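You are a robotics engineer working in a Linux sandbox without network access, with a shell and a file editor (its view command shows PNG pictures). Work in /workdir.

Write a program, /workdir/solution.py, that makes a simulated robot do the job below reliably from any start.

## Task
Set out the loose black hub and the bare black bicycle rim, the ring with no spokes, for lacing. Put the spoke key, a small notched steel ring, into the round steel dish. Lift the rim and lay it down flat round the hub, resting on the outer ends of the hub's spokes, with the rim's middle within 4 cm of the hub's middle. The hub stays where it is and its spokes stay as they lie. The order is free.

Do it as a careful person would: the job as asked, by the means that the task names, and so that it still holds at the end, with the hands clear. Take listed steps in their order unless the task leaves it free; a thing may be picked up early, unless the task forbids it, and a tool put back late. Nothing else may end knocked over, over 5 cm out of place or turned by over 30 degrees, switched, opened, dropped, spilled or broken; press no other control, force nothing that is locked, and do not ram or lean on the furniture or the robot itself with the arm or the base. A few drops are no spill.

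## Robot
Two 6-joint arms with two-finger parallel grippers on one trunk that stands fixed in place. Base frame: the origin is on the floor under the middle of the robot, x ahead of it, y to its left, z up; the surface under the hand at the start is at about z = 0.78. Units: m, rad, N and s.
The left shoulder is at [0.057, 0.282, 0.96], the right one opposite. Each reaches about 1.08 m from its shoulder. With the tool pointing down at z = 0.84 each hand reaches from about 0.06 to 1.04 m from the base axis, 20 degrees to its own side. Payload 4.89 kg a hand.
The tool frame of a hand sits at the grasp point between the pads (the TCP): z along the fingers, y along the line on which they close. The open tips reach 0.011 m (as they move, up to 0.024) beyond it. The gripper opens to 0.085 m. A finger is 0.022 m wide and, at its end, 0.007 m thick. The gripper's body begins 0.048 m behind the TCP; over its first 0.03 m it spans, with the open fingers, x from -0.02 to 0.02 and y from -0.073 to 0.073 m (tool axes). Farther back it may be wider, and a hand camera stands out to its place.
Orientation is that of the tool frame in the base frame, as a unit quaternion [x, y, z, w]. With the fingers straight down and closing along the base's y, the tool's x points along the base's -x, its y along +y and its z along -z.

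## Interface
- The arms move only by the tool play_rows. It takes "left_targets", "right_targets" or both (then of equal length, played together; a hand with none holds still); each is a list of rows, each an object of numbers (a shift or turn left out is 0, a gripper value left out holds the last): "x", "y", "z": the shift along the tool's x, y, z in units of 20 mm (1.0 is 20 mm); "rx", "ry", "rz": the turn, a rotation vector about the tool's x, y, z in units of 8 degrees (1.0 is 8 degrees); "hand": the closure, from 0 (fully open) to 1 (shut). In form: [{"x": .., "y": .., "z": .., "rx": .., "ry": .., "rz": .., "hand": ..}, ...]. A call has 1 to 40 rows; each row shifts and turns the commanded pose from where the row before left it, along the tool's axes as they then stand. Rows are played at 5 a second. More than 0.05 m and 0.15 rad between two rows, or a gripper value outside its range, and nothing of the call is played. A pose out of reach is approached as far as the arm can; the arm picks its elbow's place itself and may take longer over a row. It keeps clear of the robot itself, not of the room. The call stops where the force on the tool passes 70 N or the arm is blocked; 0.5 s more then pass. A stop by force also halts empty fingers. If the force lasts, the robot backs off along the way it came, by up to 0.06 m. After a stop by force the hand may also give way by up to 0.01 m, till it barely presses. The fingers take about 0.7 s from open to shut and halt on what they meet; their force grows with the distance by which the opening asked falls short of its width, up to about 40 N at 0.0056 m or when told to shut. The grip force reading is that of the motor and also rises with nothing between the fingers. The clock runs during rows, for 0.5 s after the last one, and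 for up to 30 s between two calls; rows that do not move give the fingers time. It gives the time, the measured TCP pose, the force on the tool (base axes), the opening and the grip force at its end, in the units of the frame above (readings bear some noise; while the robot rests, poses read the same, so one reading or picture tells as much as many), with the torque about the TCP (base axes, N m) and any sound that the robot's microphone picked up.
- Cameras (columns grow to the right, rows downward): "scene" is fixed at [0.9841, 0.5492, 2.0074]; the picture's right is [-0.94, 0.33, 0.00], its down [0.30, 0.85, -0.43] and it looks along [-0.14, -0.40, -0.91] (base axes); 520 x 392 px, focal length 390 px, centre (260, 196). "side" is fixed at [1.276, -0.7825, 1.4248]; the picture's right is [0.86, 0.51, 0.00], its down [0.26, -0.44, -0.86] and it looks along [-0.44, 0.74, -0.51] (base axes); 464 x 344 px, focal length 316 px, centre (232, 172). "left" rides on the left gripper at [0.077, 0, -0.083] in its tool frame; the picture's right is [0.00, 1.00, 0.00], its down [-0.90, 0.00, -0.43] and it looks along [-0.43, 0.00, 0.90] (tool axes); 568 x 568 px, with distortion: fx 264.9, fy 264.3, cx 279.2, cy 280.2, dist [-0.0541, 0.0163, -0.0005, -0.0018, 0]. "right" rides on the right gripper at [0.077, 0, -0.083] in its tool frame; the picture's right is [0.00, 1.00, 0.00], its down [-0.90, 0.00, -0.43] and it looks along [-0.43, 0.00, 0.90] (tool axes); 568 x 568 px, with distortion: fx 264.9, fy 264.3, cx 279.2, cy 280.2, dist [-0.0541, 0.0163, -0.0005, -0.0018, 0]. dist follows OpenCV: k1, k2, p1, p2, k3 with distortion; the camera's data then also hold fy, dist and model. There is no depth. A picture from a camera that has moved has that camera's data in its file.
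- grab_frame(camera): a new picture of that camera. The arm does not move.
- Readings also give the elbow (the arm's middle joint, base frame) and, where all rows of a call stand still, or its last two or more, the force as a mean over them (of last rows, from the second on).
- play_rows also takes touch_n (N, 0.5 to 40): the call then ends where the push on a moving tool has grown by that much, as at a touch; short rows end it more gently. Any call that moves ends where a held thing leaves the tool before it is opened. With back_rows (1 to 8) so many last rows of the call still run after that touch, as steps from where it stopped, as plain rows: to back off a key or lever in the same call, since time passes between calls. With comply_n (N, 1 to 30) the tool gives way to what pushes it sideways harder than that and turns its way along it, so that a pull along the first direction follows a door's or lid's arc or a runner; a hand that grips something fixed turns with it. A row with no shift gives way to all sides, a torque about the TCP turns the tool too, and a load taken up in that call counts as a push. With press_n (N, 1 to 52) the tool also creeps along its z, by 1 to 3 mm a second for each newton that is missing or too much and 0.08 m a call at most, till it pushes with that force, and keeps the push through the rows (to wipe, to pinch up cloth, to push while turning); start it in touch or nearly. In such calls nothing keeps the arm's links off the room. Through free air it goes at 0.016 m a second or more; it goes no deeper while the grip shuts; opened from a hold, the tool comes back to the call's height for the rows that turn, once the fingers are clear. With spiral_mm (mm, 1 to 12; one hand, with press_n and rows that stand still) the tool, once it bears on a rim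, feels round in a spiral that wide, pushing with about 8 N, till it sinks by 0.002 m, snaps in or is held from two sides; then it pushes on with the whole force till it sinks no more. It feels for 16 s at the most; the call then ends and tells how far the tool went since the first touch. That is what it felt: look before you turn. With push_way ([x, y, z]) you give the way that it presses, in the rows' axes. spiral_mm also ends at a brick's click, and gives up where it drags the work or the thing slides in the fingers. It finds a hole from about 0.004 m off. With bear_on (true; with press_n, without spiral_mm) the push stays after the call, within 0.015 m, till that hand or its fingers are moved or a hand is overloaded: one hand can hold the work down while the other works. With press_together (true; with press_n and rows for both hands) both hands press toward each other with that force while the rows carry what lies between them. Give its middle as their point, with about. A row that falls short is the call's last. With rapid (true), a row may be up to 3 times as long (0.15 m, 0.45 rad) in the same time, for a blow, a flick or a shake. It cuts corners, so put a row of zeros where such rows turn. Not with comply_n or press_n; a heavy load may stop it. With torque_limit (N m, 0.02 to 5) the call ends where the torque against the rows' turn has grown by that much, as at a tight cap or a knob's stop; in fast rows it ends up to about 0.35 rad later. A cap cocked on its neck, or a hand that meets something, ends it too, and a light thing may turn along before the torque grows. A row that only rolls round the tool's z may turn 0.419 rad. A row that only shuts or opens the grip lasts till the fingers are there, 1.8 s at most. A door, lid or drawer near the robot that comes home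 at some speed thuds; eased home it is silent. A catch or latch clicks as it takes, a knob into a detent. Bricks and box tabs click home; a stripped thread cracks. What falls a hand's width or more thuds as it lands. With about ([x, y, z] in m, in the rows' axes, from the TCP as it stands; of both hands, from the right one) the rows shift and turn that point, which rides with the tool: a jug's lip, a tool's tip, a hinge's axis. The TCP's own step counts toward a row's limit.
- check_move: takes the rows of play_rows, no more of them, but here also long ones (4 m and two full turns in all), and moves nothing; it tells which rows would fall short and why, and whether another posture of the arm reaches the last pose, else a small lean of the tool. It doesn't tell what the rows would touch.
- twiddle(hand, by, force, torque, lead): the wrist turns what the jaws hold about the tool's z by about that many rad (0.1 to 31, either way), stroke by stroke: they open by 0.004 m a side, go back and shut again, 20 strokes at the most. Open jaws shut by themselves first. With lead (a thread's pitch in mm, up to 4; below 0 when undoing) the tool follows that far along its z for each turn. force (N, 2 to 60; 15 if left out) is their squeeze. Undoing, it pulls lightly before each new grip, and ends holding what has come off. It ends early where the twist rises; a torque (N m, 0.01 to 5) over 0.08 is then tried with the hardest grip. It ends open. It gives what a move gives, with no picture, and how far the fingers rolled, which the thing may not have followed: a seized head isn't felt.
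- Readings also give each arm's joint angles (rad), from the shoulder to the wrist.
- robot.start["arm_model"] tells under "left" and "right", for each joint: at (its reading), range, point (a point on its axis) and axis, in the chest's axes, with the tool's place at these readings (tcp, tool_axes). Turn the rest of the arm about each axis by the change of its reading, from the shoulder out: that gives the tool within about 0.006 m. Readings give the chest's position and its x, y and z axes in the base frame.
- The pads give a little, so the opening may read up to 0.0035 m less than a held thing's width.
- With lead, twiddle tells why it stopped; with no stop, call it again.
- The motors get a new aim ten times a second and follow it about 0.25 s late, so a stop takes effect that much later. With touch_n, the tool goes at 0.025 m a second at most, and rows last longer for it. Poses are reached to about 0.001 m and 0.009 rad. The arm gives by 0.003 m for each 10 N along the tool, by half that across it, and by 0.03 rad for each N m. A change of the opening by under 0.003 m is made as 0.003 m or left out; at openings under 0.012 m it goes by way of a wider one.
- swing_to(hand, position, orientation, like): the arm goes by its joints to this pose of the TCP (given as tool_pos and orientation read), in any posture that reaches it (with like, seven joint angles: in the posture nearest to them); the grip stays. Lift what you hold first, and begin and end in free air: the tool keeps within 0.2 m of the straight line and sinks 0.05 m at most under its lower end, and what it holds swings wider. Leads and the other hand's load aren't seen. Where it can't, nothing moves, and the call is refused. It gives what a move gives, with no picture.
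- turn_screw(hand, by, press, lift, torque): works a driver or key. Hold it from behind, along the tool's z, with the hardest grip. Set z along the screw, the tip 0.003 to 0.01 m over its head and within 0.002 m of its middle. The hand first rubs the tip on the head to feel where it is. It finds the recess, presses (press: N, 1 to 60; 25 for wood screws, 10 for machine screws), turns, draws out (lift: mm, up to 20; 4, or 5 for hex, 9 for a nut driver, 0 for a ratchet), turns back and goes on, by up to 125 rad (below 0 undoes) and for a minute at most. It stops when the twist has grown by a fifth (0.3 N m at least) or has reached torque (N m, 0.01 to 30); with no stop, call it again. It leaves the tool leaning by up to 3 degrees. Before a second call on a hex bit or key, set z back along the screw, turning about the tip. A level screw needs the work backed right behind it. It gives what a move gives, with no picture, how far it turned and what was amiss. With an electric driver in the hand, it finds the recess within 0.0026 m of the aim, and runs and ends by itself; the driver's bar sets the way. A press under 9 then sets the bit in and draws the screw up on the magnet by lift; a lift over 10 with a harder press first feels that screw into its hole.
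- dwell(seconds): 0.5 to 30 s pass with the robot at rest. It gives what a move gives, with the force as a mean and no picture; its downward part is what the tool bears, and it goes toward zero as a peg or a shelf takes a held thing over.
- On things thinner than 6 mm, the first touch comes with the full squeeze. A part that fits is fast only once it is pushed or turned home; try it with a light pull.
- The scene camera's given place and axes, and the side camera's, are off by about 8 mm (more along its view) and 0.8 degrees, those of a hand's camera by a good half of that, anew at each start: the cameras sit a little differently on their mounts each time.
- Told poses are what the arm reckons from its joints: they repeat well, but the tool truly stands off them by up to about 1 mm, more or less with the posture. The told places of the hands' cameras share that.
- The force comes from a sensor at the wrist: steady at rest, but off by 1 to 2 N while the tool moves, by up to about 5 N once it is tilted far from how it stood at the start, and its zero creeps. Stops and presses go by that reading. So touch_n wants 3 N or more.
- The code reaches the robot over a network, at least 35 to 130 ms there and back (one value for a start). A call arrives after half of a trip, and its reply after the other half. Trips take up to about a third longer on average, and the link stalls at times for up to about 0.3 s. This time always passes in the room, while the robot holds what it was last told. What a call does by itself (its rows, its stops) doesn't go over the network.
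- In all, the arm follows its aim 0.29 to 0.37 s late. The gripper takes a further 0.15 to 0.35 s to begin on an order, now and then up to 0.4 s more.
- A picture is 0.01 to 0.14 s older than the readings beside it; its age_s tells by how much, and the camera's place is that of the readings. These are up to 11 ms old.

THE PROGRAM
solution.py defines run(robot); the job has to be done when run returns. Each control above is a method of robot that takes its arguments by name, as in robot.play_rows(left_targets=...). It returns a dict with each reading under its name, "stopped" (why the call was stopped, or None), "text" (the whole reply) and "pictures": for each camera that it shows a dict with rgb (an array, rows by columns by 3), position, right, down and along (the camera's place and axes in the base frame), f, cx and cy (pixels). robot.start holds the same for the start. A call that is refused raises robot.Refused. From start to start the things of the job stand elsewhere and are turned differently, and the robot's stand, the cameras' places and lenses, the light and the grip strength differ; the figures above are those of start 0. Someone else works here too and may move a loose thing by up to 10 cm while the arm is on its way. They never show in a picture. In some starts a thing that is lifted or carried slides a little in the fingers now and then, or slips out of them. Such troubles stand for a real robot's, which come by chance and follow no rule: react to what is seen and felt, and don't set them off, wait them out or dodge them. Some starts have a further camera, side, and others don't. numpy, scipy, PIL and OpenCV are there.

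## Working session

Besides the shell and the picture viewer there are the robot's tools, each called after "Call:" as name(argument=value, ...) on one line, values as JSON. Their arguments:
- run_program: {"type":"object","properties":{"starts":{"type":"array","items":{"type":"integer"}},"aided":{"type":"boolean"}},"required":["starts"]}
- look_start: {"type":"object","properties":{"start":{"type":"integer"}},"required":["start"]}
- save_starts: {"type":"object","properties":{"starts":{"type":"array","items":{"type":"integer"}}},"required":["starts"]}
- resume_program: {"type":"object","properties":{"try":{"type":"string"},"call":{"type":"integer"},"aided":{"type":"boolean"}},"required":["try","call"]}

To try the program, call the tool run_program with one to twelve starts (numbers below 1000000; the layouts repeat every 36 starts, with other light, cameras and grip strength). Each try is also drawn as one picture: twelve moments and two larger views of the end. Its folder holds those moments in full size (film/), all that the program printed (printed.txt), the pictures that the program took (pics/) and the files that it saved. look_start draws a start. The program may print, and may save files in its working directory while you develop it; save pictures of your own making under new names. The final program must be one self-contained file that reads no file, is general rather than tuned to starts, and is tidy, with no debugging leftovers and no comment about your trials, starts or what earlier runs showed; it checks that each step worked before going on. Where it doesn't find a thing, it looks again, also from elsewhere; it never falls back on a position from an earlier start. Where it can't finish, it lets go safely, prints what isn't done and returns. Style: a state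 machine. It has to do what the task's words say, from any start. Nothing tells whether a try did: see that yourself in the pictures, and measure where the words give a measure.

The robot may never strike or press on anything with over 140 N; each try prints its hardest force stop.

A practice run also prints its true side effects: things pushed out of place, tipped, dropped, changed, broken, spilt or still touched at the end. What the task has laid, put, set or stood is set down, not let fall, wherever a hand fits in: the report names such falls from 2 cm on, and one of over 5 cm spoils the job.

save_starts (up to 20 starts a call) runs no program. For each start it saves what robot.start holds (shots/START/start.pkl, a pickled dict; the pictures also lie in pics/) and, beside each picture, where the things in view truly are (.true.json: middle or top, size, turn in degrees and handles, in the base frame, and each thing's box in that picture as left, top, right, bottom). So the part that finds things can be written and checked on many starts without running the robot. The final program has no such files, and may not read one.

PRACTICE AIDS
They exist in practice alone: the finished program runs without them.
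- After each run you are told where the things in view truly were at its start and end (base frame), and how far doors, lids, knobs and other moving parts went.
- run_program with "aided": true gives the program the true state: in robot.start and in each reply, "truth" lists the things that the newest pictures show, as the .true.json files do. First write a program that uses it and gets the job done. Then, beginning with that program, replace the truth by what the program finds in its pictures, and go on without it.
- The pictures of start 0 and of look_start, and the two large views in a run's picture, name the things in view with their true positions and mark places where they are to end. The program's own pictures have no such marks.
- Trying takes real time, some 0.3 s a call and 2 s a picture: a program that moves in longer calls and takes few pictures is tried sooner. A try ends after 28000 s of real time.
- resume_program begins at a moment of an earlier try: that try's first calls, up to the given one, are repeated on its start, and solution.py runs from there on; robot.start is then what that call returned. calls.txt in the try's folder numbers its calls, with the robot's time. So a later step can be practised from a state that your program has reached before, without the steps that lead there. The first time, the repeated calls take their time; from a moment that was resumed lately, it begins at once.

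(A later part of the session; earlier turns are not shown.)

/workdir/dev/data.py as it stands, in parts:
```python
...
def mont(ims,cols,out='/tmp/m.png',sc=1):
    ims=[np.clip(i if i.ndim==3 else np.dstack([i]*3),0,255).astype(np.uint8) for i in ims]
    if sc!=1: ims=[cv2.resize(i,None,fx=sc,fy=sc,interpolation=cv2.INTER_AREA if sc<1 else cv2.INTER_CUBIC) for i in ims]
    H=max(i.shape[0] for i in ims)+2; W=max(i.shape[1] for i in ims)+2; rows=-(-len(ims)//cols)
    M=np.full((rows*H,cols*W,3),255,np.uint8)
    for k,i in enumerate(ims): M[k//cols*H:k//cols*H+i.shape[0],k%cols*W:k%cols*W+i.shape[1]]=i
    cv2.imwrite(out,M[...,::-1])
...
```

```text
truly, at the start (base frame, m): spoke key middle [0.488, 0.035, 0.784], turned -40.0 degrees; steel parts dish middle [0.445, -0.329, 0.801], turned 94.0 degrees; bicycle rim middle [1.046, 0.196, 0.799], turned -87.0 degrees; spoked rear hub middle [0.637, 0.24, 0.812], turned -90.0 degrees; reflector bag middle [0.632, -0.264, 0.811], turned -90.0 degrees; spoke middle [0.653, 0.383, 0.808], turned to 69.9 degrees (shut -132.0, open 132.0); spoke middle [0.622, 0.379, 0.809], turned to 80.2 degrees (shut -132.0, open 132.0); spoke middle [0.731, 0.36, 0.809], turned to 91.8 degrees (shut -132.0, open 132.0); green parts bag middle [0.837, -0.23, 0.811], turned -90.0 degrees; spoke middle [0.714, 0.382, 0.806], turned to 49.3 degrees (shut -132.0, open 132.0); spoke middle [0.657, 0.394, 0.802], turned to 27.3 degrees (shut -132.0, open 132.0); spoke middle [0.619, 0.392, 0.804], turned to 38.1 degrees (shut -132.0, open 132.0); bolt bag middle [0.875, -0.272, 0.835], turned -90.0 degrees; spoke middle [0.704, 0.391, 0.798], turned to 5.8 degrees (shut -132.0, open 132.0); spoke middle [0.66, 0.395, 0.794], turned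 to -16.0 degrees (shut -132.0, open 132.0); spoke middle [0.616, 0.395, 0.796], turned to -5.2 degrees (shut -132.0, open 132.0)
truly, at the end (base frame, m): spoke key middle [0.445, -0.328, 0.798], turned -45.0 degrees; steel parts dish middle [0.445, -0.329, 0.801], turned 94.0 degrees; bicycle rim middle [0.638, 0.238, 0.802], turned -87.0 degrees; spoked rear hub middle [0.637, 0.24, 0.813], turned -90.0 degrees; rear axle nut middle [0.37, -0.44, 0.784], turned -90.0 degrees; reflector bag middle [0.632, -0.264, 0.811], turned -90.0 degrees; front axle nut middle [0.38, -0.475, 0.784], turned -90.0 degrees; spanner middle [0.43, -0.55, 0.784], turned -8.0 degrees; spoke middle [0.561, 0.387, 0.799], turned to 18.1 degrees (shut -132.0, open 132.0); spoke middle [0.546, 0.372, 0.805], turned to 61.8 degrees (shut -132.0, open 132.0); spoke middle [0.582, 0.391, 0.791], turned to -25.6 degrees (shut -132.0, open 132.0); spoke middle [0.619, 0.392, 0.804], turned to 38.4 degrees (shut -132.0, open 132.0); spoke middle [0.616, 0.395, 0.797], turned to -4.9 degrees (shut -132.0, open 132.0); spoke middle [0.622, 0.379, 0.809], turned to 80.6 degrees (shut -132.0, open 132.0)
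truly, parts that move: spoke turns from -132 (shut) to 132 (open) degrees: 69.9 at the start, 69.9 to 69.9 on the way, 69.9 at the end; spoke turns from -132 (shut) to 132 (open) degrees: 80.2 at the start, 80.2 to 80.2 on the way, 80.2 at the end; spoke turns from -132 (shut) to 132 (open) degrees: 91.8 at the start, 91.8 to 91.8 on the way, 91.8 at the end; spoke turns from -132 (shut) to 132 (open) degrees: 49.3 at the start, 49.3 to 49.3 on the way, 49.3 at the end; spoke turns from -132 (shut) to 132 (open) degrees: 27.3 at the start, 27.3 to 27.3 on the way, 27.3 at the end; spoke turns from -132 (shut) to 132 (open) degrees: 38.1 at the start, 38.1 to 38.1 on the way, 38.1 at the end; spoke turns from -132 (shut) to 132 (open) degrees: 5.8 at the start, 5.8 to 5.8 on the way, 5.8 at the end; spoke turns from -132 (shut) to 132 (open) degrees: -16 at the start, -16 to -16 on the way, -16 at the end
At 46 s: the key slipped out of the fingers.
At 63 s: the key slipped out of the fingers.
Done: the key is in the dish and the rim lies 1 mm off the middle of the hub.

start 2093: the program ran to its end; ended at 110 s after 64 calls; force stops 0; side effects: none; picture: runs/029_start2093/film.png
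truly, at the start (base frame, m): spoke key middle [0.407, 0.118, 0.784], turned 162.0 degrees; steel parts dish middle [0.384, -0.154, 0.801], turned -43.0 degrees; bicycle rim middle [0.996, 0.246, 0.799], turned -87.0 degrees; spoked rear hub middle [0.587, 0.29, 0.812], turned -90.0 degrees; spoke middle [0.572, 0.429, 0.809], turned to 80.2 degrees (shut -132.0, open 132.0); spoke middle [0.603, 0.433, 0.808], turned to 69.9 degrees (shut -132.0, open 132.0); spoke middle [0.569, 0.442, 0.804], turned to 38.1 degrees (shut -132.0, open 132.0); reflector bag middle [0.582, -0.214, 0.811], turned -90.0 degrees; spoke middle [0.607, 0.444, 0.802], turned to 27.3 degrees (shut -132.0, open 132.0); spoke middle [0.664, 0.432, 0.806], turned to 49.3 degrees (shut -132.0, open 132.0); spoke middle [0.566, 0.445, 0.796], turned to -5.2 degrees (shut -132.0, open 132.0); spoke middle [0.681, 0.41, 0.809], turned to 91.8 degrees (shut -132.0, open 132.0); spoke middle [0.61, 0.445, 0.794], turned to -16.0 degrees (shut -132.0, open 132.0); spoke middle [0.654, 0.441, 0.798], turned to 5.8 degrees (shut -132.0, open 132.0); spoke middle [0.496, 0.422, 0.805], turned to 61.4 degrees (shut -132.0, open 132.0); spoke middle [0.564, 0.438, 0.79], turned to -48.1 degrees (shut -132.0, open 132.0)
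truly, at the end (base frame, m): spoke key middle [0.387, -0.153, 0.798], turned 162.0 degrees; steel parts dish middle [0.384, -0.154, 0.801], turned -43.0 degrees; bicycle rim middle [0.587, 0.292, 0.802], turned -87.0 degrees; spoked rear hub middle [0.587, 0.29, 0.813], turned -90.0 degrees; reflector bag middle [0.582, -0.214, 0.811], turned -90.0 degrees; rear axle nut middle [0.32, -0.39, 0.784], turned -90.0 degrees; front axle nut middle [0.33, -0.425, 0.784], turned -90.0 degrees; spanner middle [0.38, -0.5, 0.784], turned -8.0 degrees; spoke middle [0.511, 0.438, 0.799], turned to 17.8 degrees (shut -132.0, open 132.0); spoke middle [0.496, 0.422, 0.805], turned to 61.5 degrees (shut -132.0, open 132.0); spoke middle [0.532, 0.441, 0.791], turned to -25.9 degrees (shut -132.0, open 132.0); spoke middle [0.569, 0.442, 0.804], turned to 38.1 degrees (shut -132.0, open 132.0); spoke middle [0.566, 0.445, 0.797], turned to -5.2 degrees (shut -132.0, open 132.0); spoke middle [0.572, 0.429, 0.809], turned to 80.3 degrees (shut -132.0, open 132.0); spoke middle [0.564, 0.438, 0.79], turned to -48.1 degrees (shut -132.0, open 132.0); spoke middle [0.551, 0.432, 0.788], turned to -68.9 degrees (shut -132.0, open 132.0)
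truly, parts that move: spoke turns from -132 (shut) to 132 (open) degrees: 80.2 at the start, 80.2 to 80.2 on the way, 80.2 at the end; spoke turns from -132 (shut) to 132 (open) degrees: 69.9 at the start, 69.9 to 69.9 on the way, 69.9 at the end; spoke turns from -132 (shut) to 132 (open) degrees: 38.1 at the start, 38.1 to 38.1 on the way, 38.1 at the end; spoke turns from -132 (shut) to 132 (open) degrees: 27.3 at the start, 27.3 to 27.3 on the way, 27.3 at the end; spoke turns from -132 (shut) to 132 (open) degrees: 49.3 at the start, 49.3 to 49.3 on the way, 49.3 at the end; spoke turns from -132 (shut) to 132 (open) degrees: -5.2 at the start, -5.2 to -5.2 on the way, -5.2 at the end; spoke turns from -132 (shut) to 132 (open) degrees: 91.8 at the start, 91.8 to 91.8 on the way, 91.8 at the end; spoke turns from -132 (shut) to 132 (open) degrees: -16 at the start, -16 to -16 on the way, -16 at the end
Done: the key is in the dish and the rim lies 3 mm off the middle of the hub.

start 2347: the program ran to its end; ended at 118 s after 77 calls; force stops 0; side effects: none; picture: runs/029_start2347/film.png
truly, at the start (base frame, m): spoke key middle [0.439, 0.137, 0.784], turned 62.0 degrees; steel parts dish middle [0.323, -0.084, 0.801], turned -66.0 degrees; bicycle rim middle [0.996, 0.246, 0.799], turned -87.0 degrees; spoked rear hub middle [0.587, 0.29, 0.812], turned -90.0 degrees; reflector bag middle [0.582, -0.214, 0.811], turned -90.0 degrees; spoke middle [0.496, 0.422, 0.805], turned to 61.4 degrees (shut -132.0, open 132.0); spoke middle [0.511, 0.438, 0.798], turned to 17.8 degrees (shut -132.0, open 132.0); spoke middle [0.572, 0.429, 0.809], turned to 80.2 degrees (shut -132.0, open 132.0); spoke middle [0.569, 0.442, 0.804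], turned to 38.1 degrees (shut -132.0, open 132.0); spoke middle [0.532, 0.441, 0.791], turned to -25.9 degrees (shut -132.0, open 132.0); spoke middle [0.603, 0.433, 0.808], turned to 69.9 degrees (shut -132.0, open 132.0); spoke middle [0.566, 0.445, 0.796], turned to -5.2 degrees (shut -132.0, open 132.0); spoke middle [0.551, 0.431, 0.788], turned to -68.9 degrees (shut -132.0, open 132.0); spoke middle [0.564, 0.438, 0.79], turned to -48.1 degrees (shut -132.0, open 132.0); spoke middle [0.607, 0.444, 0.802], turned to 27.3 degrees (shut -132.0, open 132.0); spoke middle [0.561, 0.424, 0.787], turned to -89.2 degrees (shut -132.0, open 132.0)
truly, at the end (base frame, m): spoke key middle [0.323, -0.084, 0.798], turned 67.0 degrees; steel parts dish middle [0.323, -0.084, 0.801], turned -66.0 degrees; bicycle rim middle [0.589, 0.289, 0.802], turned -87.0 degrees; spoked rear hub middle [0.587, 0.29, 0.813], turned -90.0 degrees; rear axle nut middle [0.32, -0.39, 0.784], turned -90.0 degrees; reflector bag middle [0.582, -0.214, 0.811], turned -90.0 degrees; front axle nut middle [0.33, -0.425, 0.784], turned -90.0 degrees; spanner middle [0.38, -0.5, 0.784], turned -8.0 degrees; spoke middle [0.511, 0.437, 0.799], turned to 18.1 degrees (shut -132.0, open 132.0); spoke middle [0.496, 0.422, 0.805], turned to 61.8 degrees (shut -132.0, open 132.0); spoke middle [0.532, 0.441, 0.791], turned to -25.5 degrees (shut -132.0, open 132.0); spoke middle [0.569, 0.442, 0.804], turned to 38.5 degrees (shut -132.0, open 132.0); spoke middle [0.566, 0.445, 0.797], turned to -4.8 degrees (shut -132.0, open 132.0); spoke middle [0.572, 0.429, 0.809], turned to 80.6 degrees (shut -132.0, open 132.0); spoke middle [0.564, 0.438, 0.79], turned to -47.7 degrees (shut -132.0,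 open 132.0); spoke middle [0.551, 0.431, 0.788], turned to -68.6 degrees (shut -132.0, open 132.0)
truly, parts that move: spoke turns from -132 (shut) to 132 (open) degrees: 61.4 at the start, 61.4 to 61.4 on the way, 61.4 at the end; spoke turns from -132 (shut) to 132 (open) degrees: 17.8 at the start, 17.8 to 18.1 on the way, 18.1 at the end; spoke turns from -132 (shut) to 132 (open) degrees: 80.2 at the start, 80.2 to 80.2 on the way, 80.2 at the end; spoke turns from -132 (shut) to 132 (open) degrees: 38.1 at the start, 38.1 to 38.1 on the way, 38.1 at the end; spoke turns from -132 (shut) to 132 (open) degrees: -25.9 at the start, -25.9 to -25.5 on the way, -25.5 at the end; spoke turns from -132 (shut) to 132 (open) degrees: 69.9 at the start, 69.9 to 69.9 on the way, 69.9 at the end; spoke turns from -132 (shut) to 132 (open) degrees: -5.2 at the start, -5.2 to -5.2 on the way, -5.2 at the end; spoke turns from -132 (shut) to 132 (open) degrees: -68.9 at the start, -68.9 to -68.6 on the way, -68.6 at the end
At 33 s: the key is no longer under the hand.
Done: the key is in the dish and the rim lies 3 mm off the middle of the hub.

start 2601: the program ran to its end; ended at 174 s after 114 calls; force stops 0; side effects: none; picture: runs/029_start2601/film.png
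truly, at the start (base frame, m): spoke key middle [0.403, 0.295, 0.784], turned 146.0 degrees; steel parts dish middle [0.397, -0.093, 0.801], turned -163.0 degrees; bicycle rim middle [1.046, 0.246, 0.799], turned -87.0 degrees; spoked rear hub middle [0.637, 0.29, 0.812], turned -90.0 degrees; reflector bag middle [0.632, -0.214, 0.811], turned -90.0 degrees; spoke middle [0.622, 0.429, 0.809], turned to 80.2 degrees (shut -132.0, open 132.0); spoke middle [0.653, 0.433, 0.808], turned to 69.9 degrees (shut -132.0, open 132.0); spoke middle [0.619, 0.442, 0.804], turned to 38.1 degrees (shut -132.0, open 132.0); spoke middle [0.657, 0.444, 0.802], turned to 27.3 degrees (shut -132.0, open 132.0); spoke middle [0.616, 0.445, 0.796], turned to -5.2 degrees (shut -132.0, open 132.0); spoke middle [0.546, 0.422, 0.805], turned to 61.4 degrees (shut -132.0, open 132.0); spoke middle [0.66, 0.445, 0.794], turned to -16.0 degrees (shut -132.0, open 132.0); spoke middle [0.561, 0.437, 0.798], turned to 17.8 degrees (shut -132.0, open 132.0); spoke middle [0.714, 0.432, 0.806], turned to 49.3 degrees (shut -132.0, open 132.0); spoke middle [0.614, 0.438, 0.79], turned to -48.1 degrees (shut -132.0, open 132.0); spoke middle [0.731, 0.41, 0.809], turned to 91.8 degrees (shut -132.0, open 132.0)
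truly, at the end (base frame, m): spoke key middle [0.398, -0.092, 0.798], turned 136.0 degrees; steel parts dish middle [0.397, -0.093, 0.801], turned -163.0 degrees; bicycle rim middle [0.635, 0.291, 0.802], turned -87.0 degrees; spoked rear hub middle [0.637, 0.29, 0.813], turned -90.0 degrees; rear axle nut middle [0.37, -0.39, 0.784], turned -90.0 degrees; front axle nut middle [0.38, -0.425, 0.784], turned -90.0 degrees; reflector bag middle [0.632, -0.214, 0.811], turned -90.0 degrees; spanner middle [0.43, -0.5, 0.784], turned -8.0 degrees; spoke middle [0.546, 0.422, 0.805], turned to 61.4 degrees (shut -132.0, open 132.0); spoke middle [0.561, 0.438, 0.799], turned to 17.7 degrees (shut -132.0, open 132.0); spoke middle [0.582, 0.441, 0.791], turned to -25.9 degrees (shut -132.0, open 132.0); spoke middle [0.619, 0.442, 0.804], turned to 38.1 degrees (shut -132.0, open 132.0); spoke middle [0.616, 0.445, 0.797], turned to -5.2 degrees (shut -132.0, open 132.0); spoke middle [0.622, 0.429, 0.809], turned to 80.2 degrees (shut -132.0, open 132.0); spoke middle [0.601, 0.432, 0.788], turned to -68.9 degrees (shut -132.0, open 132.0); spoke middle [0.614, 0.438, 0.79], turned to -48.1 degrees (shut -132.0, open 132.0)
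truly, parts that move: spoke turns from -132 (shut) to 132 (open) degrees: 80.2 at the start, 80.2 to 80.2 on the way, 80.2 at the end; spoke turns from -132 (shut) to 132 (open) degrees: 69.9 at the start, 69.9 to 69.9 on the way, 69.9 at the end; spoke turns from -132 (shut) to 132 (open) degrees: 38.1 at the start, 38.1 to 38.1 on the way, 38.1 at the end; spoke turns from -132 (shut) to 132 (open) degrees: 27.3 at the start, 27.3 to 27.3 on the way, 27.3 at the end; spoke turns from -132 (shut) to 132 (open) degrees: -5.2 at the start, -5.2 to -5.2 on the way, -5.2 at the end; spoke turns from -132 (shut) to 132 (open) degrees: 61.4 at the start, 61.4 to 61.4 on the way, 61.4 at the end; spoke turns from -132 (shut) to 132 (open) degrees: -16 at the start, -16 to -16 on the way, -16 at the end; spoke turns from -132 (shut) to 132 (open) degrees: 17.8 at the start, 17.7 to 17.8 on the way, 17.7 at the end
At 36 s: the key is no longer under the hand.
At 59 s: the key slipped out of the fingers.
At 79 s: the key slipped out of the fingers.
Done: the key is in the dish and the rim lies 1 mm off the middle of the hub.

start 2855: the program ran to its end; ended at 137 s after 85 calls; force stops 0; side effects: none; picture: runs/029_start2855/film.png
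truly, at the start (base frame, m): spoke key middle [0.459, 0.277, 0.784], turned -57.0 degrees; steel parts dish middle [0.439, -0.108, 0.801], turned 163.0 degrees; bicycle rim middle [1.046, 0.296, 0.799], turned -87.0 degrees; spoked rear hub middle [0.637, 0.34, 0.812], turned -90.0 degrees; spoke middle [0.546, 0.472, 0.805], turned to 61.4 degrees (shut -132.0, open 132.0); spoke middle [0.561, 0.488, 0.798], turned to 17.8 degrees (shut -132.0, open 132.0); spoke middle [0.622, 0.479, 0.809], turned to 80.2 degrees (shut -132.0, open 132.0); spoke middle [0.581, 0.491, 0.791], turned to -25.9 degrees (shut -132.0, open 132.0); spoke middle [0.619, 0.492, 0.804], turned to 38.1 degrees (shut -132.0, open 132.0); spoke middle [0.616, 0.496, 0.796], turned to -5.2 degrees (shut -132.0, open 132.0); spoke middle [0.601, 0.482, 0.788], turned to -68.9 degrees (shut -132.0, open 132.0); spoke middle [0.614, 0.488, 0.79], turned to -48.1 degrees (shut -132.0, open 132.0); spoke middle [0.611, 0.474, 0.787], turned to -89.2 degrees (shut -132.0, open 132.0); spoke middle [0.653, 0.483, 0.808], turned to 69.9 degrees (shut -132.0, open 132.0); spoke middle [0.657, 0.494, 0.802], turned to 27.3 degrees (shut -132.0, open 132.0); spoke middle [0.66, 0.495, 0.794], turned to -16.0 degrees (shut -132.0, open 132.0)
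truly, at the end (base frame, m): spoke key middle [0.442, -0.108, 0.798], turned -50.0 degrees; steel parts dish middle [0.439, -0.108, 0.801], turned 163.0 degrees; bicycle rim middle [0.641, 0.342, 0.802], turned -86.0 degrees; spoked rear hub middle [0.637, 0.34, 0.813], turned -90.0 degrees; rear axle nut middle [0.37, -0.34, 0.784], turned -90.0 degrees; front axle nut middle [0.38, -0.375, 0.784], turned -90.0 degrees; spanner middle [0.43, -0.45, 0.784], turned -8.0 degrees; spoke middle [0.546, 0.472, 0.805], turned to 61.7 degrees (shut -132.0, open 132.0); spoke middle [0.561, 0.488, 0.799], turned to 18.0 degrees (shut -132.0, open 132.0); reflector bag middle [0.633, -0.164, 0.811], turned -90.0 degrees; spoke middle [0.581, 0.491, 0.791], turned to -25.7 degrees (shut -132.0, open 132.0); spoke middle [0.619, 0.492, 0.804], turned to 38.3 degrees (shut -132.0, open 132.0); spoke middle [0.616, 0.495, 0.797], turned to -5.0 degrees (shut -132.0, open 132.0); spoke middle [0.622, 0.479, 0.809], turned to 80.5 degrees (shut -132.0, open 132.0); spoke middle [0.601, 0.482, 0.788], turned to -68.7 degrees (shut -132.0, open 132.0); spoke middle [0.614, 0.488, 0.79], turned to -47.9 degrees (shut -132.0, open 132.0)
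truly, parts that move: spoke turns from -132 (shut) to 132 (open) degrees: 61.4 at the start, 61.4 to 61.4 on the way, 61.4 at the end; spoke turns from -132 (shut) to 132 (open) degrees: 17.8 at the start, 17.8 to 18 on the way, 18 at the end; spoke turns from -132 (shut) to 132 (open) degrees: 80.2 at the start, 80.2 to 80.2 on the way, 80.2 at the end; spoke turns from -132 (shut) to 132 (open) degrees: -25.9 at the start, -25.9 to -25.7 on the way, -25.7 at the end; spoke turns from -132 (shut) to 132 (open) degrees: 38.1 at the start, 38.1 to 38.1 on the way, 38.1 at the end; spoke turns from -132 (shut) to 132 (open) degrees: -5.2 at the start, -5.2 to -5.2 on the way, -5.2 at the end; spoke turns from -132 (shut) to 132 (open) degrees: -68.9 at the start, -68.9 to -68.7 on the way, -68.7 at the end; spoke turns from -132 (shut) to 132 (open) degrees: -48.1 at the start, -48.1 to -47.9 on the way, -47.9 at the end
At 48 s: the key slipped out of the fingers.
Done: the key is in the dish and the rim lies 5 mm off the middle of the hub.

start 3109: the program ran to its end; ended at 110 s after 66 calls; force stops 0; side effects: none; picture: runs/029_start3109/film.png
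truly, at the start (base frame, m): spoke key middle [0.376, 0.138, 0.784], turned 34.0 degrees; steel parts dish middle [0.422, -0.195, 0.801], turned -123.0 degrees; bicycle rim middle [1.096, 0.296, 0.799], turned -87.0 degrees; spoked rear hub middle [0.687, 0.34, 0.812], turned -90.0 degrees; reflector bag middle [0.683, -0.164, 0.811], turned -90.0 degrees; spoke middle [0.596, 0.472, 0.805], turned to 61.4 degrees (shut -132.0, open 132.0); spoke middle [0.672, 0.479, 0.809], turned to 80.2 degrees (shut -132.0, open 132.0); spoke middle [0.611, 0.488, 0.798], turned to 17.8 degrees (shut -132.0, open 132.0); spoke middle [0.669, 0.492, 0.804], turned to 38.1 degrees (shut -132.0, open 132.0); spoke middle [0.703, 0.483, 0.808], turned to 69.9 degrees (shut -132.0, open 132.0); spoke middle [0.666, 0.496, 0.796], turned to -5.2 degrees (shut -132.0, open 132.0); spoke middle [0.631, 0.491, 0.791], turned to -25.9 degrees (shut -132.0, open 132.0); spoke middle [0.707, 0.494, 0.802], turned to 27.3 degrees (shut -132.0, open 132.0); spoke middle [0.664, 0.488, 0.79], turned to -48.1 degrees (shut -132.0, open 132.0); spoke middle [0.651, 0.482, 0.788], turned to -68.9 degrees (shut -132.0, open 132.0); spoke middle [0.661, 0.474, 0.787], turned to -89.2 degrees (shut -132.0, open 132.0)
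truly, at the end (base frame, m): spoke key middle [0.422, -0.194, 0.798], turned 34.0 degrees; steel parts dish middle [0.422, -0.195, 0.801], turned -123.0 degrees; bicycle rim middle [0.684, 0.34, 0.802], turned -87.0 degrees; spoked rear hub middle [0.687, 0.34, 0.813], turned -90.0 degrees; rear axle nut middle [0.42, -0.34, 0.784], turned -90.0 degrees; front axle nut middle [0.43, -0.375, 0.784], turned -90.0 degrees; spanner middle [0.48, -0.45, 0.784], turned -8.0 degrees; spoke middle [0.596, 0.472, 0.805], turned to 61.4 degrees (shut -132.0, open 132.0); spoke middle [0.611, 0.488, 0.799], turned to 17.8 degrees (shut -132.0, open 132.0); spoke middle [0.631, 0.491, 0.791], turned to -25.9 degrees (shut -132.0, open 132.0); sponge middle [0.42, -0.57, 0.796]; reflector bag middle [0.683, -0.164, 0.811], turned -90.0 degrees; spoke middle [0.669, 0.492, 0.804], turned to 38.1 degrees (shut -132.0, open 132.0); spoke middle [0.666, 0.496, 0.797], turned to -5.2 degrees (shut -132.0, open 132.0); spoke middle [0.672, 0.479, 0.809], turned to 80.2 degrees (shut -132.0, open 132.0); spoke middle [0.651, 0.482, 0.788], turned to -68.9 degrees (shut -132.0, open 132.0)
truly, parts that move: spoke turns from -132 (shut) to 132 (open) degrees: 61.4 at the start, 61.4 to 61.4 on the way, 61.4 at the end; spoke turns from -132 (shut) to 132 (open) degrees: 80.2 at the start, 80.2 to 80.2 on the way, 80.2 at the end; spoke turns from -132 (shut) to 132 (open) degrees: 17.8 at the start, 17.8 to 17.8 on the way, 17.8 at the end; spoke turns from -132 (shut) to 132 (open) degrees: 38.1 at the start, 38.1 to 38.1 on the way, 38.1 at the end; spoke turns from -132 (shut) to 132 (open) degrees: 69.9 at the start, 69.9 to 69.9 on the way, 69.9 at the end; spoke turns from -132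 (shut) to 132 (open) degrees: -5.2 at the start, -5.2 to -5.2 on the way, -5.2 at the end; spoke turns from -132 (shut) to 132 (open) degrees: -25.9 at the start, -25.9 to -25.9 on the way, -25.9 at the end; spoke turns from -132 (shut) to 132 (open) degrees: 27.3 at the start, 27.3 to 27.3 on the way, 27.3 at the end
Done: the key is in the dish and the rim lies 1 mm off the middle of the hub.

start 3363: the program ran to its end; ended at 106 s after 66 calls; force stops 0; side effects: none; picture: runs/029_start3363/film.png
truly, at the start (base frame, m): spoke key middle [0.576, -0.099, 0.784], turned 123.0 degrees; steel parts dish middle [0.438, -0.135, 0.801], turned -172.0 degrees; bicycle rim middle [1.096, 0.296, 0.799], turned -87.0 degrees; spoked rear hub middle [0.687, 0.34, 0.812], turned -90.0 degrees; spoke middle [0.596, 0.472, 0.805], turned to 61.4 degrees (shut -132.0, open 132.0); reflector bag middle [0.683, -0.164, 0.811], turned -90.0 degrees; spoke middle [0.611, 0.488, 0.798], turned to 17.8 degrees (shut -132.0, open 132.0); spoke middle [0.672, 0.479, 0.809], turned to 80.2 degrees (shut -132.0, open 132.0); spoke middle [0.631, 0.491, 0.791], turned to -25.9 degrees (shut -132.0, open 132.0); spoke middle [0.669, 0.492, 0.804], turned to 38.1 degrees (shut -132.0, open 132.0); spoke middle [0.651, 0.482, 0.788], turned to -68.9 degrees (shut -132.0, open 132.0); spoke middle [0.666, 0.496, 0.796], turned to -5.2 degrees (shut -132.0, open 132.0); spoke middle [0.661, 0.474, 0.787], turned to -89.2 degrees (shut -132.0, open 132.0); spoke middle [0.664, 0.488, 0.79], turned to -48.1 degrees (shut -132.0, open 132.0); spoke middle [0.703, 0.483, 0.808], turned to 69.9 degrees (shut -132.0, open 132.0); spoke middle [0.609, 0.217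, 0.808], turned to -102.4 degrees (shut -132.0, open 132.0)
truly, at the end (base frame, m): spoke key middle [0.438, -0.134, 0.798], turned 123.0 degrees; steel parts dish middle [0.438, -0.135, 0.801], turned -172.0 degrees; bicycle rim middle [0.688, 0.342, 0.802], turned -87.0 degrees; spoked rear hub middle [0.687, 0.34, 0.813], turned -90.0 degrees; rear axle nut middle [0.42, -0.34, 0.784], turned -90.0 degrees; front axle nut middle [0.43, -0.375, 0.784], turned -90.0 degrees; spanner middle [0.48, -0.45, 0.784], turned -8.0 degrees; spoke middle [0.596, 0.472, 0.805], turned to 61.8 degrees (shut -132.0, open 132.0); spoke middle [0.611, 0.487, 0.799], turned to 18.1 degrees (shut -132.0, open 132.0); spoke middle [0.631, 0.491, 0.791], turned to -25.6 degrees (shut -132.0, open 132.0); sponge middle [0.42, -0.57, 0.796]; reflector bag middle [0.683, -0.164, 0.811], turned -90.0 degrees; spoke middle [0.669, 0.492, 0.804], turned to 38.4 degrees (shut -132.0, open 132.0); spoke middle [0.666, 0.495, 0.797], turned to -4.9 degrees (shut -132.0, open 132.0); spoke middle [0.672, 0.479, 0.809], turned to 80.6 degrees (shut -132.0, open 132.0); spoke middle [0.651, 0.482, 0.788], turned to -68.6 degrees (shut -132.0, open 132.0)
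truly, parts that move: spoke turns from -132 (shut) to 132 (open) degrees: 61.4 at the start, 61.4 to 61.4 on the way, 61.4 at the end; spoke turns from -132 (shut) to 132 (open) degrees: 17.8 at the start, 17.8 to 18.1 on the way, 18.1 at the end; spoke turns from -132 (shut) to 132 (open) degrees: 80.2 at the start, 80.2 to 80.2 on the way, 80.2 at the end; spoke turns from -132 (shut) to 132 (open) degrees: -25.9 at the start, -25.9 to -25.9 on the way, -25.9 at the end; spoke turns from -132 (shut) to 132 (open) degrees: 38.1 at the start, 38.1 to 38.1 on the way, 38.1 at the end; spoke turns from -132 (shut) to 132 (open) degrees: -68.9 at the start, -68.9 to -68.6 on the way, -68.6 at the end; spoke turns from -132 (shut) to 132 (open) degrees: -5.2 at the start, -5.2 to -5.2 on the way, -5.2 at the end; spoke turns from -132 (shut) to 132 (open) degrees: -89.2 at the start, -89.2 to -89.2 on the way, -89.2 at the end
Done: the key is in the dish and the rim lies 4 mm off the middle of the hub.

start 3616: the program ran to its end; ended at 105 s after 68 calls; force stops 0; side effects: none; picture: runs/029_start3616/film.png
truly, at the start (base frame, m): spoke key middle [0.48, -0.196, 0.784], turned 59.0 degrees; steel parts dish middle [0.418, -0.034, 0.801], turned -9.0 degrees; bicycle rim middle [0.996, 0.296, 0.799], turned -87.0 degrees; spoked rear hub middle [0.587, 0.34, 0.812], turned -90.0 degrees; spoke middle [0.603, 0.483, 0.808], turned to 69.9 degrees (shut -132.0, open 132.0); spoke middle [0.681, 0.46, 0.809], turned to 91.8 degrees (shut -132.0, open 132.0); spoke middle [0.572, 0.479, 0.809], turned to 80.2 degrees (shut -132.0, open 132.0); reflector bag middle [0.582, -0.164, 0.811], turned -90.0 degrees; spoke middle [0.664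, 0.482, 0.806], turned to 49.3 degrees (shut -132.0, open 132.0); spoke middle [0.607, 0.494, 0.802], turned to 27.3 degrees (shut -132.0, open 132.0); spoke middle [0.569, 0.492, 0.804], turned to 38.1 degrees (shut -132.0, open 132.0); spoke middle [0.654, 0.491, 0.798], turned to 5.8 degrees (shut -132.0, open 132.0); spoke middle [0.61, 0.495, 0.794], turned to -16.0 degrees (shut -132.0, open 132.0); spoke middle [0.639, 0.49, 0.791], turned to -37.5 degrees (shut -132.0, open 132.0); spoke middle [0.625, 0.478, 0.787], turned to -79.1 degrees (shut -132.0, open 132.0); spoke middle [0.614, 0.485, 0.789], turned to -58.6 degrees (shut -132.0, open 132.0)
truly, at the end (base frame, m): spoke key middle [0.419, -0.034, 0.798], turned 59.0 degrees; steel parts dish middle [0.418, -0.034, 0.801], turned -9.0 degrees; bicycle rim middle [0.588, 0.34, 0.802], turned -82.0 degrees; spoked rear hub middle [0.587, 0.34, 0.813], turned -90.0 degrees; rear axle nut middle [0.32, -0.34, 0.784], turned -90.0 degrees; front axle nut middle [0.33, -0.375, 0.784], turned -90.0 degrees; spoke middle [0.496, 0.472, 0.805], turned to 61.5 degrees (shut -132.0, open 132.0); spanner middle [0.38, -0.45, 0.784], turned -8.0 degrees; spoke middle [0.511, 0.488, 0.799], turned to 17.8 degrees (shut -132.0, open 132.0); reflector bag middle [0.582, -0.164, 0.811], turned -90.0 degrees; spoke middle [0.532, 0.491, 0.791], turned to -25.9 degrees (shut -132.0, open 132.0); spoke middle [0.569, 0.492, 0.804], turned to 38.1 degrees (shut -132.0, open 132.0); spoke middle [0.572, 0.479, 0.809], turned to 80.3 degrees (shut -132.0, open 132.0); spoke middle [0.566, 0.495, 0.797], turned to -5.2 degrees (shut -132.0, open 132.0); spoke middle [0.551, 0.482, 0.788], turned to -68.9 degrees (shut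 -132.0, open 132.0); spoke middle [0.564, 0.488, 0.79], turned to -48.1 degrees (shut -132.0, open 132.0)
truly, parts that move: spoke turns from -132 (shut) to 132 (open) degrees: 69.9 at the start, 69.9 to 69.9 on the way, 69.9 at the end; spoke turns from -132 (shut) to 132 (open) degrees: 91.8 at the start, 91.8 to 91.8 on the way, 91.8 at the end; spoke turns from -132 (shut) to 132 (open) degrees: 80.2 at the start, 80.2 to 80.2 on the way, 80.2 at the end; spoke turns from -132 (shut) to 132 (open) degrees: 49.3 at the start, 49.3 to 49.3 on the way, 49.3 at the end; spoke turns from -132 (shut) to 132 (open) degrees: 27.3 at the start, 27.3 to 27.3 on the way, 27.3 at the end; spoke turns from -132 (shut) to 132 (open) degrees: 38.1 at the start, 38.1 to 38.1 on the way, 38.1 at the end; spoke turns from -132 (shut) to 132 (open) degrees: 5.8 at the start, 5.8 to 5.8 on the way, 5.8 at the end; spoke turns from -132 (shut) to 132 (open) degrees: -16 at the start, -16 to -16 on the way, -16 at the end
Done: the key is in the dish and the rim lies 2 mm off the middle of the hub.

start 3871: the program ran to its end; ended at 127 s after 77 calls; force stops 0; side effects: none; picture: runs/029_start3871/film.png
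truly, at the start (base frame, m): spoke key middle [0.566, -0.049, 0.784], turned 73.0 degrees; steel parts dish middle [0.412, -0.096, 0.801], turned 2.0 degrees; bicycle rim middle [1.096, 0.296, 0.799], turned -87.0 degrees; spoked rear hub middle [0.687, 0.34, 0.812], turned -90.0 degrees; spoke middle [0.596, 0.472, 0.805], turned to 61.4 degrees (shut -132.0, open 132.0); spoke middle [0.672, 0.479, 0.809], turned to 80.2 degrees (shut -132.0, open 132.0); spoke middle [0.611, 0.487, 0.798], turned to 17.8 degrees (shut -132.0, open 132.0); spoke middle [0.669, 0.492, 0.804], turned to 38.1 degrees (shut -132.0, open 132.0); reflector bag middle [0.682, -0.164, 0.811], turned -90.0 degrees; spoke middle [0.703, 0.483, 0.808], turned to 69.9 degrees (shut -132.0, open 132.0); spoke middle [0.632, 0.491, 0.791], turned to -25.9 degrees (shut -132.0, open 132.0); spoke middle [0.666, 0.495, 0.796], turned to -5.2 degrees (shut -132.0, open 132.0); spoke middle [0.651, 0.481, 0.788], turned to -68.9 degrees (shut -132.0, open 132.0); spoke middle [0.664, 0.488, 0.79], turned to -48.1 degrees (shut -132.0, open 132.0); spoke middle [0.661, 0.474, 0.787], turned to -89.2 degrees (shut -132.0, open 132.0); spoke middle [0.707, 0.494, 0.802], turned to 27.3 degrees (shut -132.0, open 132.0)
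truly, at the end (base frame, m): spoke key middle [0.412, -0.094, 0.798], turned 76.0 degrees; steel parts dish middle [0.412, -0.096, 0.801], turned 2.0 degrees; bicycle rim middle [0.689, 0.342, 0.802], turned -87.0 degrees; spoked rear hub middle [0.687, 0.34, 0.813], turned -90.0 degrees; rear axle nut middle [0.42, -0.34, 0.784], turned -90.0 degrees; front axle nut middle [0.43, -0.375, 0.784], turned -90.0 degrees; spanner middle [0.48, -0.45, 0.784], turned -8.0 degrees; spoke middle [0.596, 0.473, 0.805], turned to 60.9 degrees (shut -132.0, open 132.0); spoke middle [0.611, 0.488, 0.799], turned to 17.2 degrees (shut -132.0, open 132.0); spoke middle [0.632, 0.491, 0.791], turned to -26.4 degrees (shut -132.0, open 132.0); sponge middle [0.42, -0.57, 0.796]; reflector bag middle [0.682, -0.164, 0.811], turned -90.0 degrees; spoke middle [0.669, 0.492, 0.804], turned to 37.5 degrees (shut -132.0, open 132.0); spoke middle [0.666, 0.496, 0.797], turned to -5.7 degrees (shut -132.0, open 132.0); spoke middle [0.672, 0.48, 0.809], turned to 79.7 degrees (shut -132.0, open 132.0); spoke middle [0.651, 0.482, 0.788], turned to -69.5 degrees (shut -132.0, open 132.0)
truly, parts that move: spoke turns from -132 (shut) to 132 (open) degrees: 61.4 at the start, 61.4 to 61.4 on the way, 61.4 at the end; spoke turns from -132 (shut) to 132 (open) degrees: 80.2 at the start, 80.2 to 80.2 on the way, 80.2 at the end; spoke turns from -132 (shut) to 132 (open) degrees: 17.8 at the start, 17.3 to 17.8 on the way, 17.3 at the end; spoke turns from -132 (shut) to 132 (open) degrees: 38.1 at the start, 38.1 to 38.1 on the way, 38.1 at the end; spoke turns from -132 (shut) to 132 (open) degrees: 69.9 at the start, 69.9 to 69.9 on the way, 69.9 at the end; spoke turns from -132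 (shut) to 132 (open) degrees: -25.9 at the start, -25.9 to -25.9 on the way, -25.9 at the end; spoke turns from -132 (shut) to 132 (open) degrees: -5.2 at the start, -5.7 to -5.2 on the way, -5.7 at the end; spoke turns from -132 (shut) to 132 (open) degrees: -68.9 at the start, -69.5 to -68.9 on the way, -69.5 at the end
At 36 s: the key is no longer under the hand.
Done: the key is in the dish and the rim lies 4 mm off the middle of the hub.
```

```bash
cd /workdir
python3 - <<'E'
import sys; sys.path.insert(0,'/workdir/dev')
from data import *
ims=[cv2.imread(sorted(glob.glob(r+'/film/*'))[-1])[...,::-1] if 0 else cv2.imread(r+'/film.png')[400:600,986:1254,::-1] for r in sorted(glob.glob('/workdir/runs/029_*'))]
mont(ims,4,sc=1.15)
E
```

```text
(no output)
```

View /tmp/m.png

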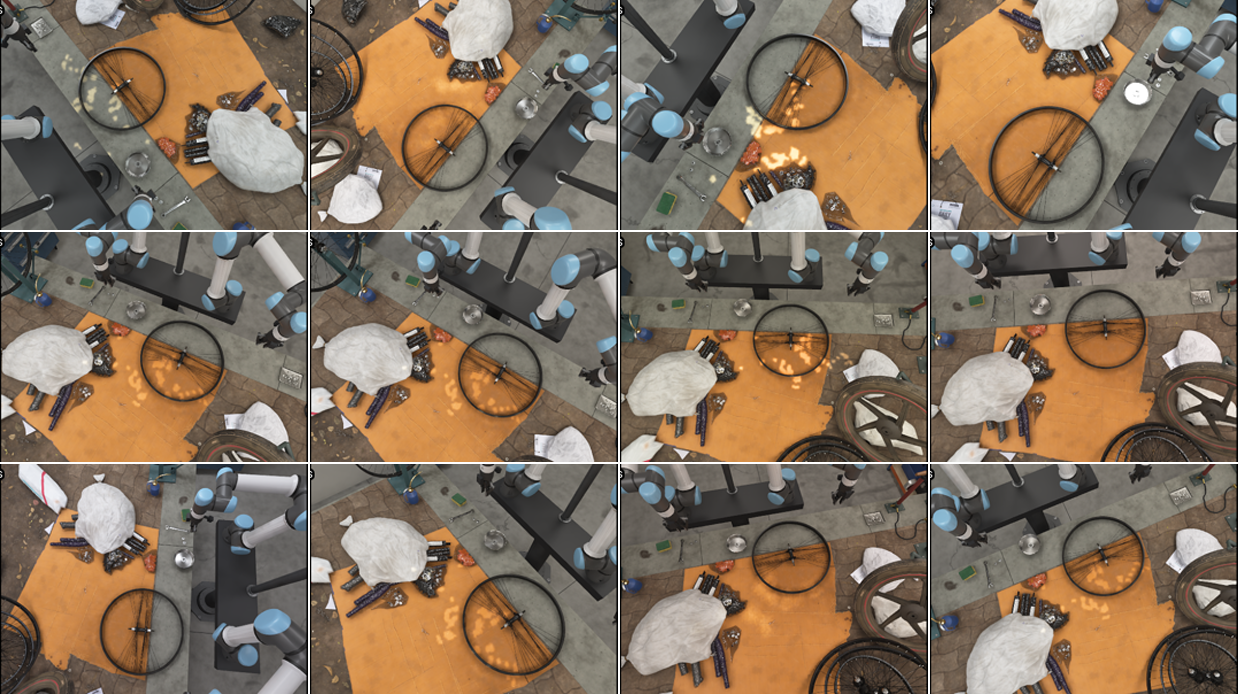

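```bash
cd /workdir && cmp solution.py dev/clean_v4.py && echo same && wc -l solution.py && grep -n -i -E "truth|open\(|pickle|imwrite|np\.save|start [0-9]|trial|debug" solution.py | head -20
```

```text
same
984 solution.py
401:                trial = Rim(rim.middle + change[:3], rim.tilt + change[3:])
402:                gaps = [(trial.outline(view, bearings, normals).mean(0) - places) * scale
404:                lowest = trial.middle[2] - RIM_HEIGHT / 2 - RIM_RADIUS * np.hypot(norm(trial.tilt), 0.004)
```

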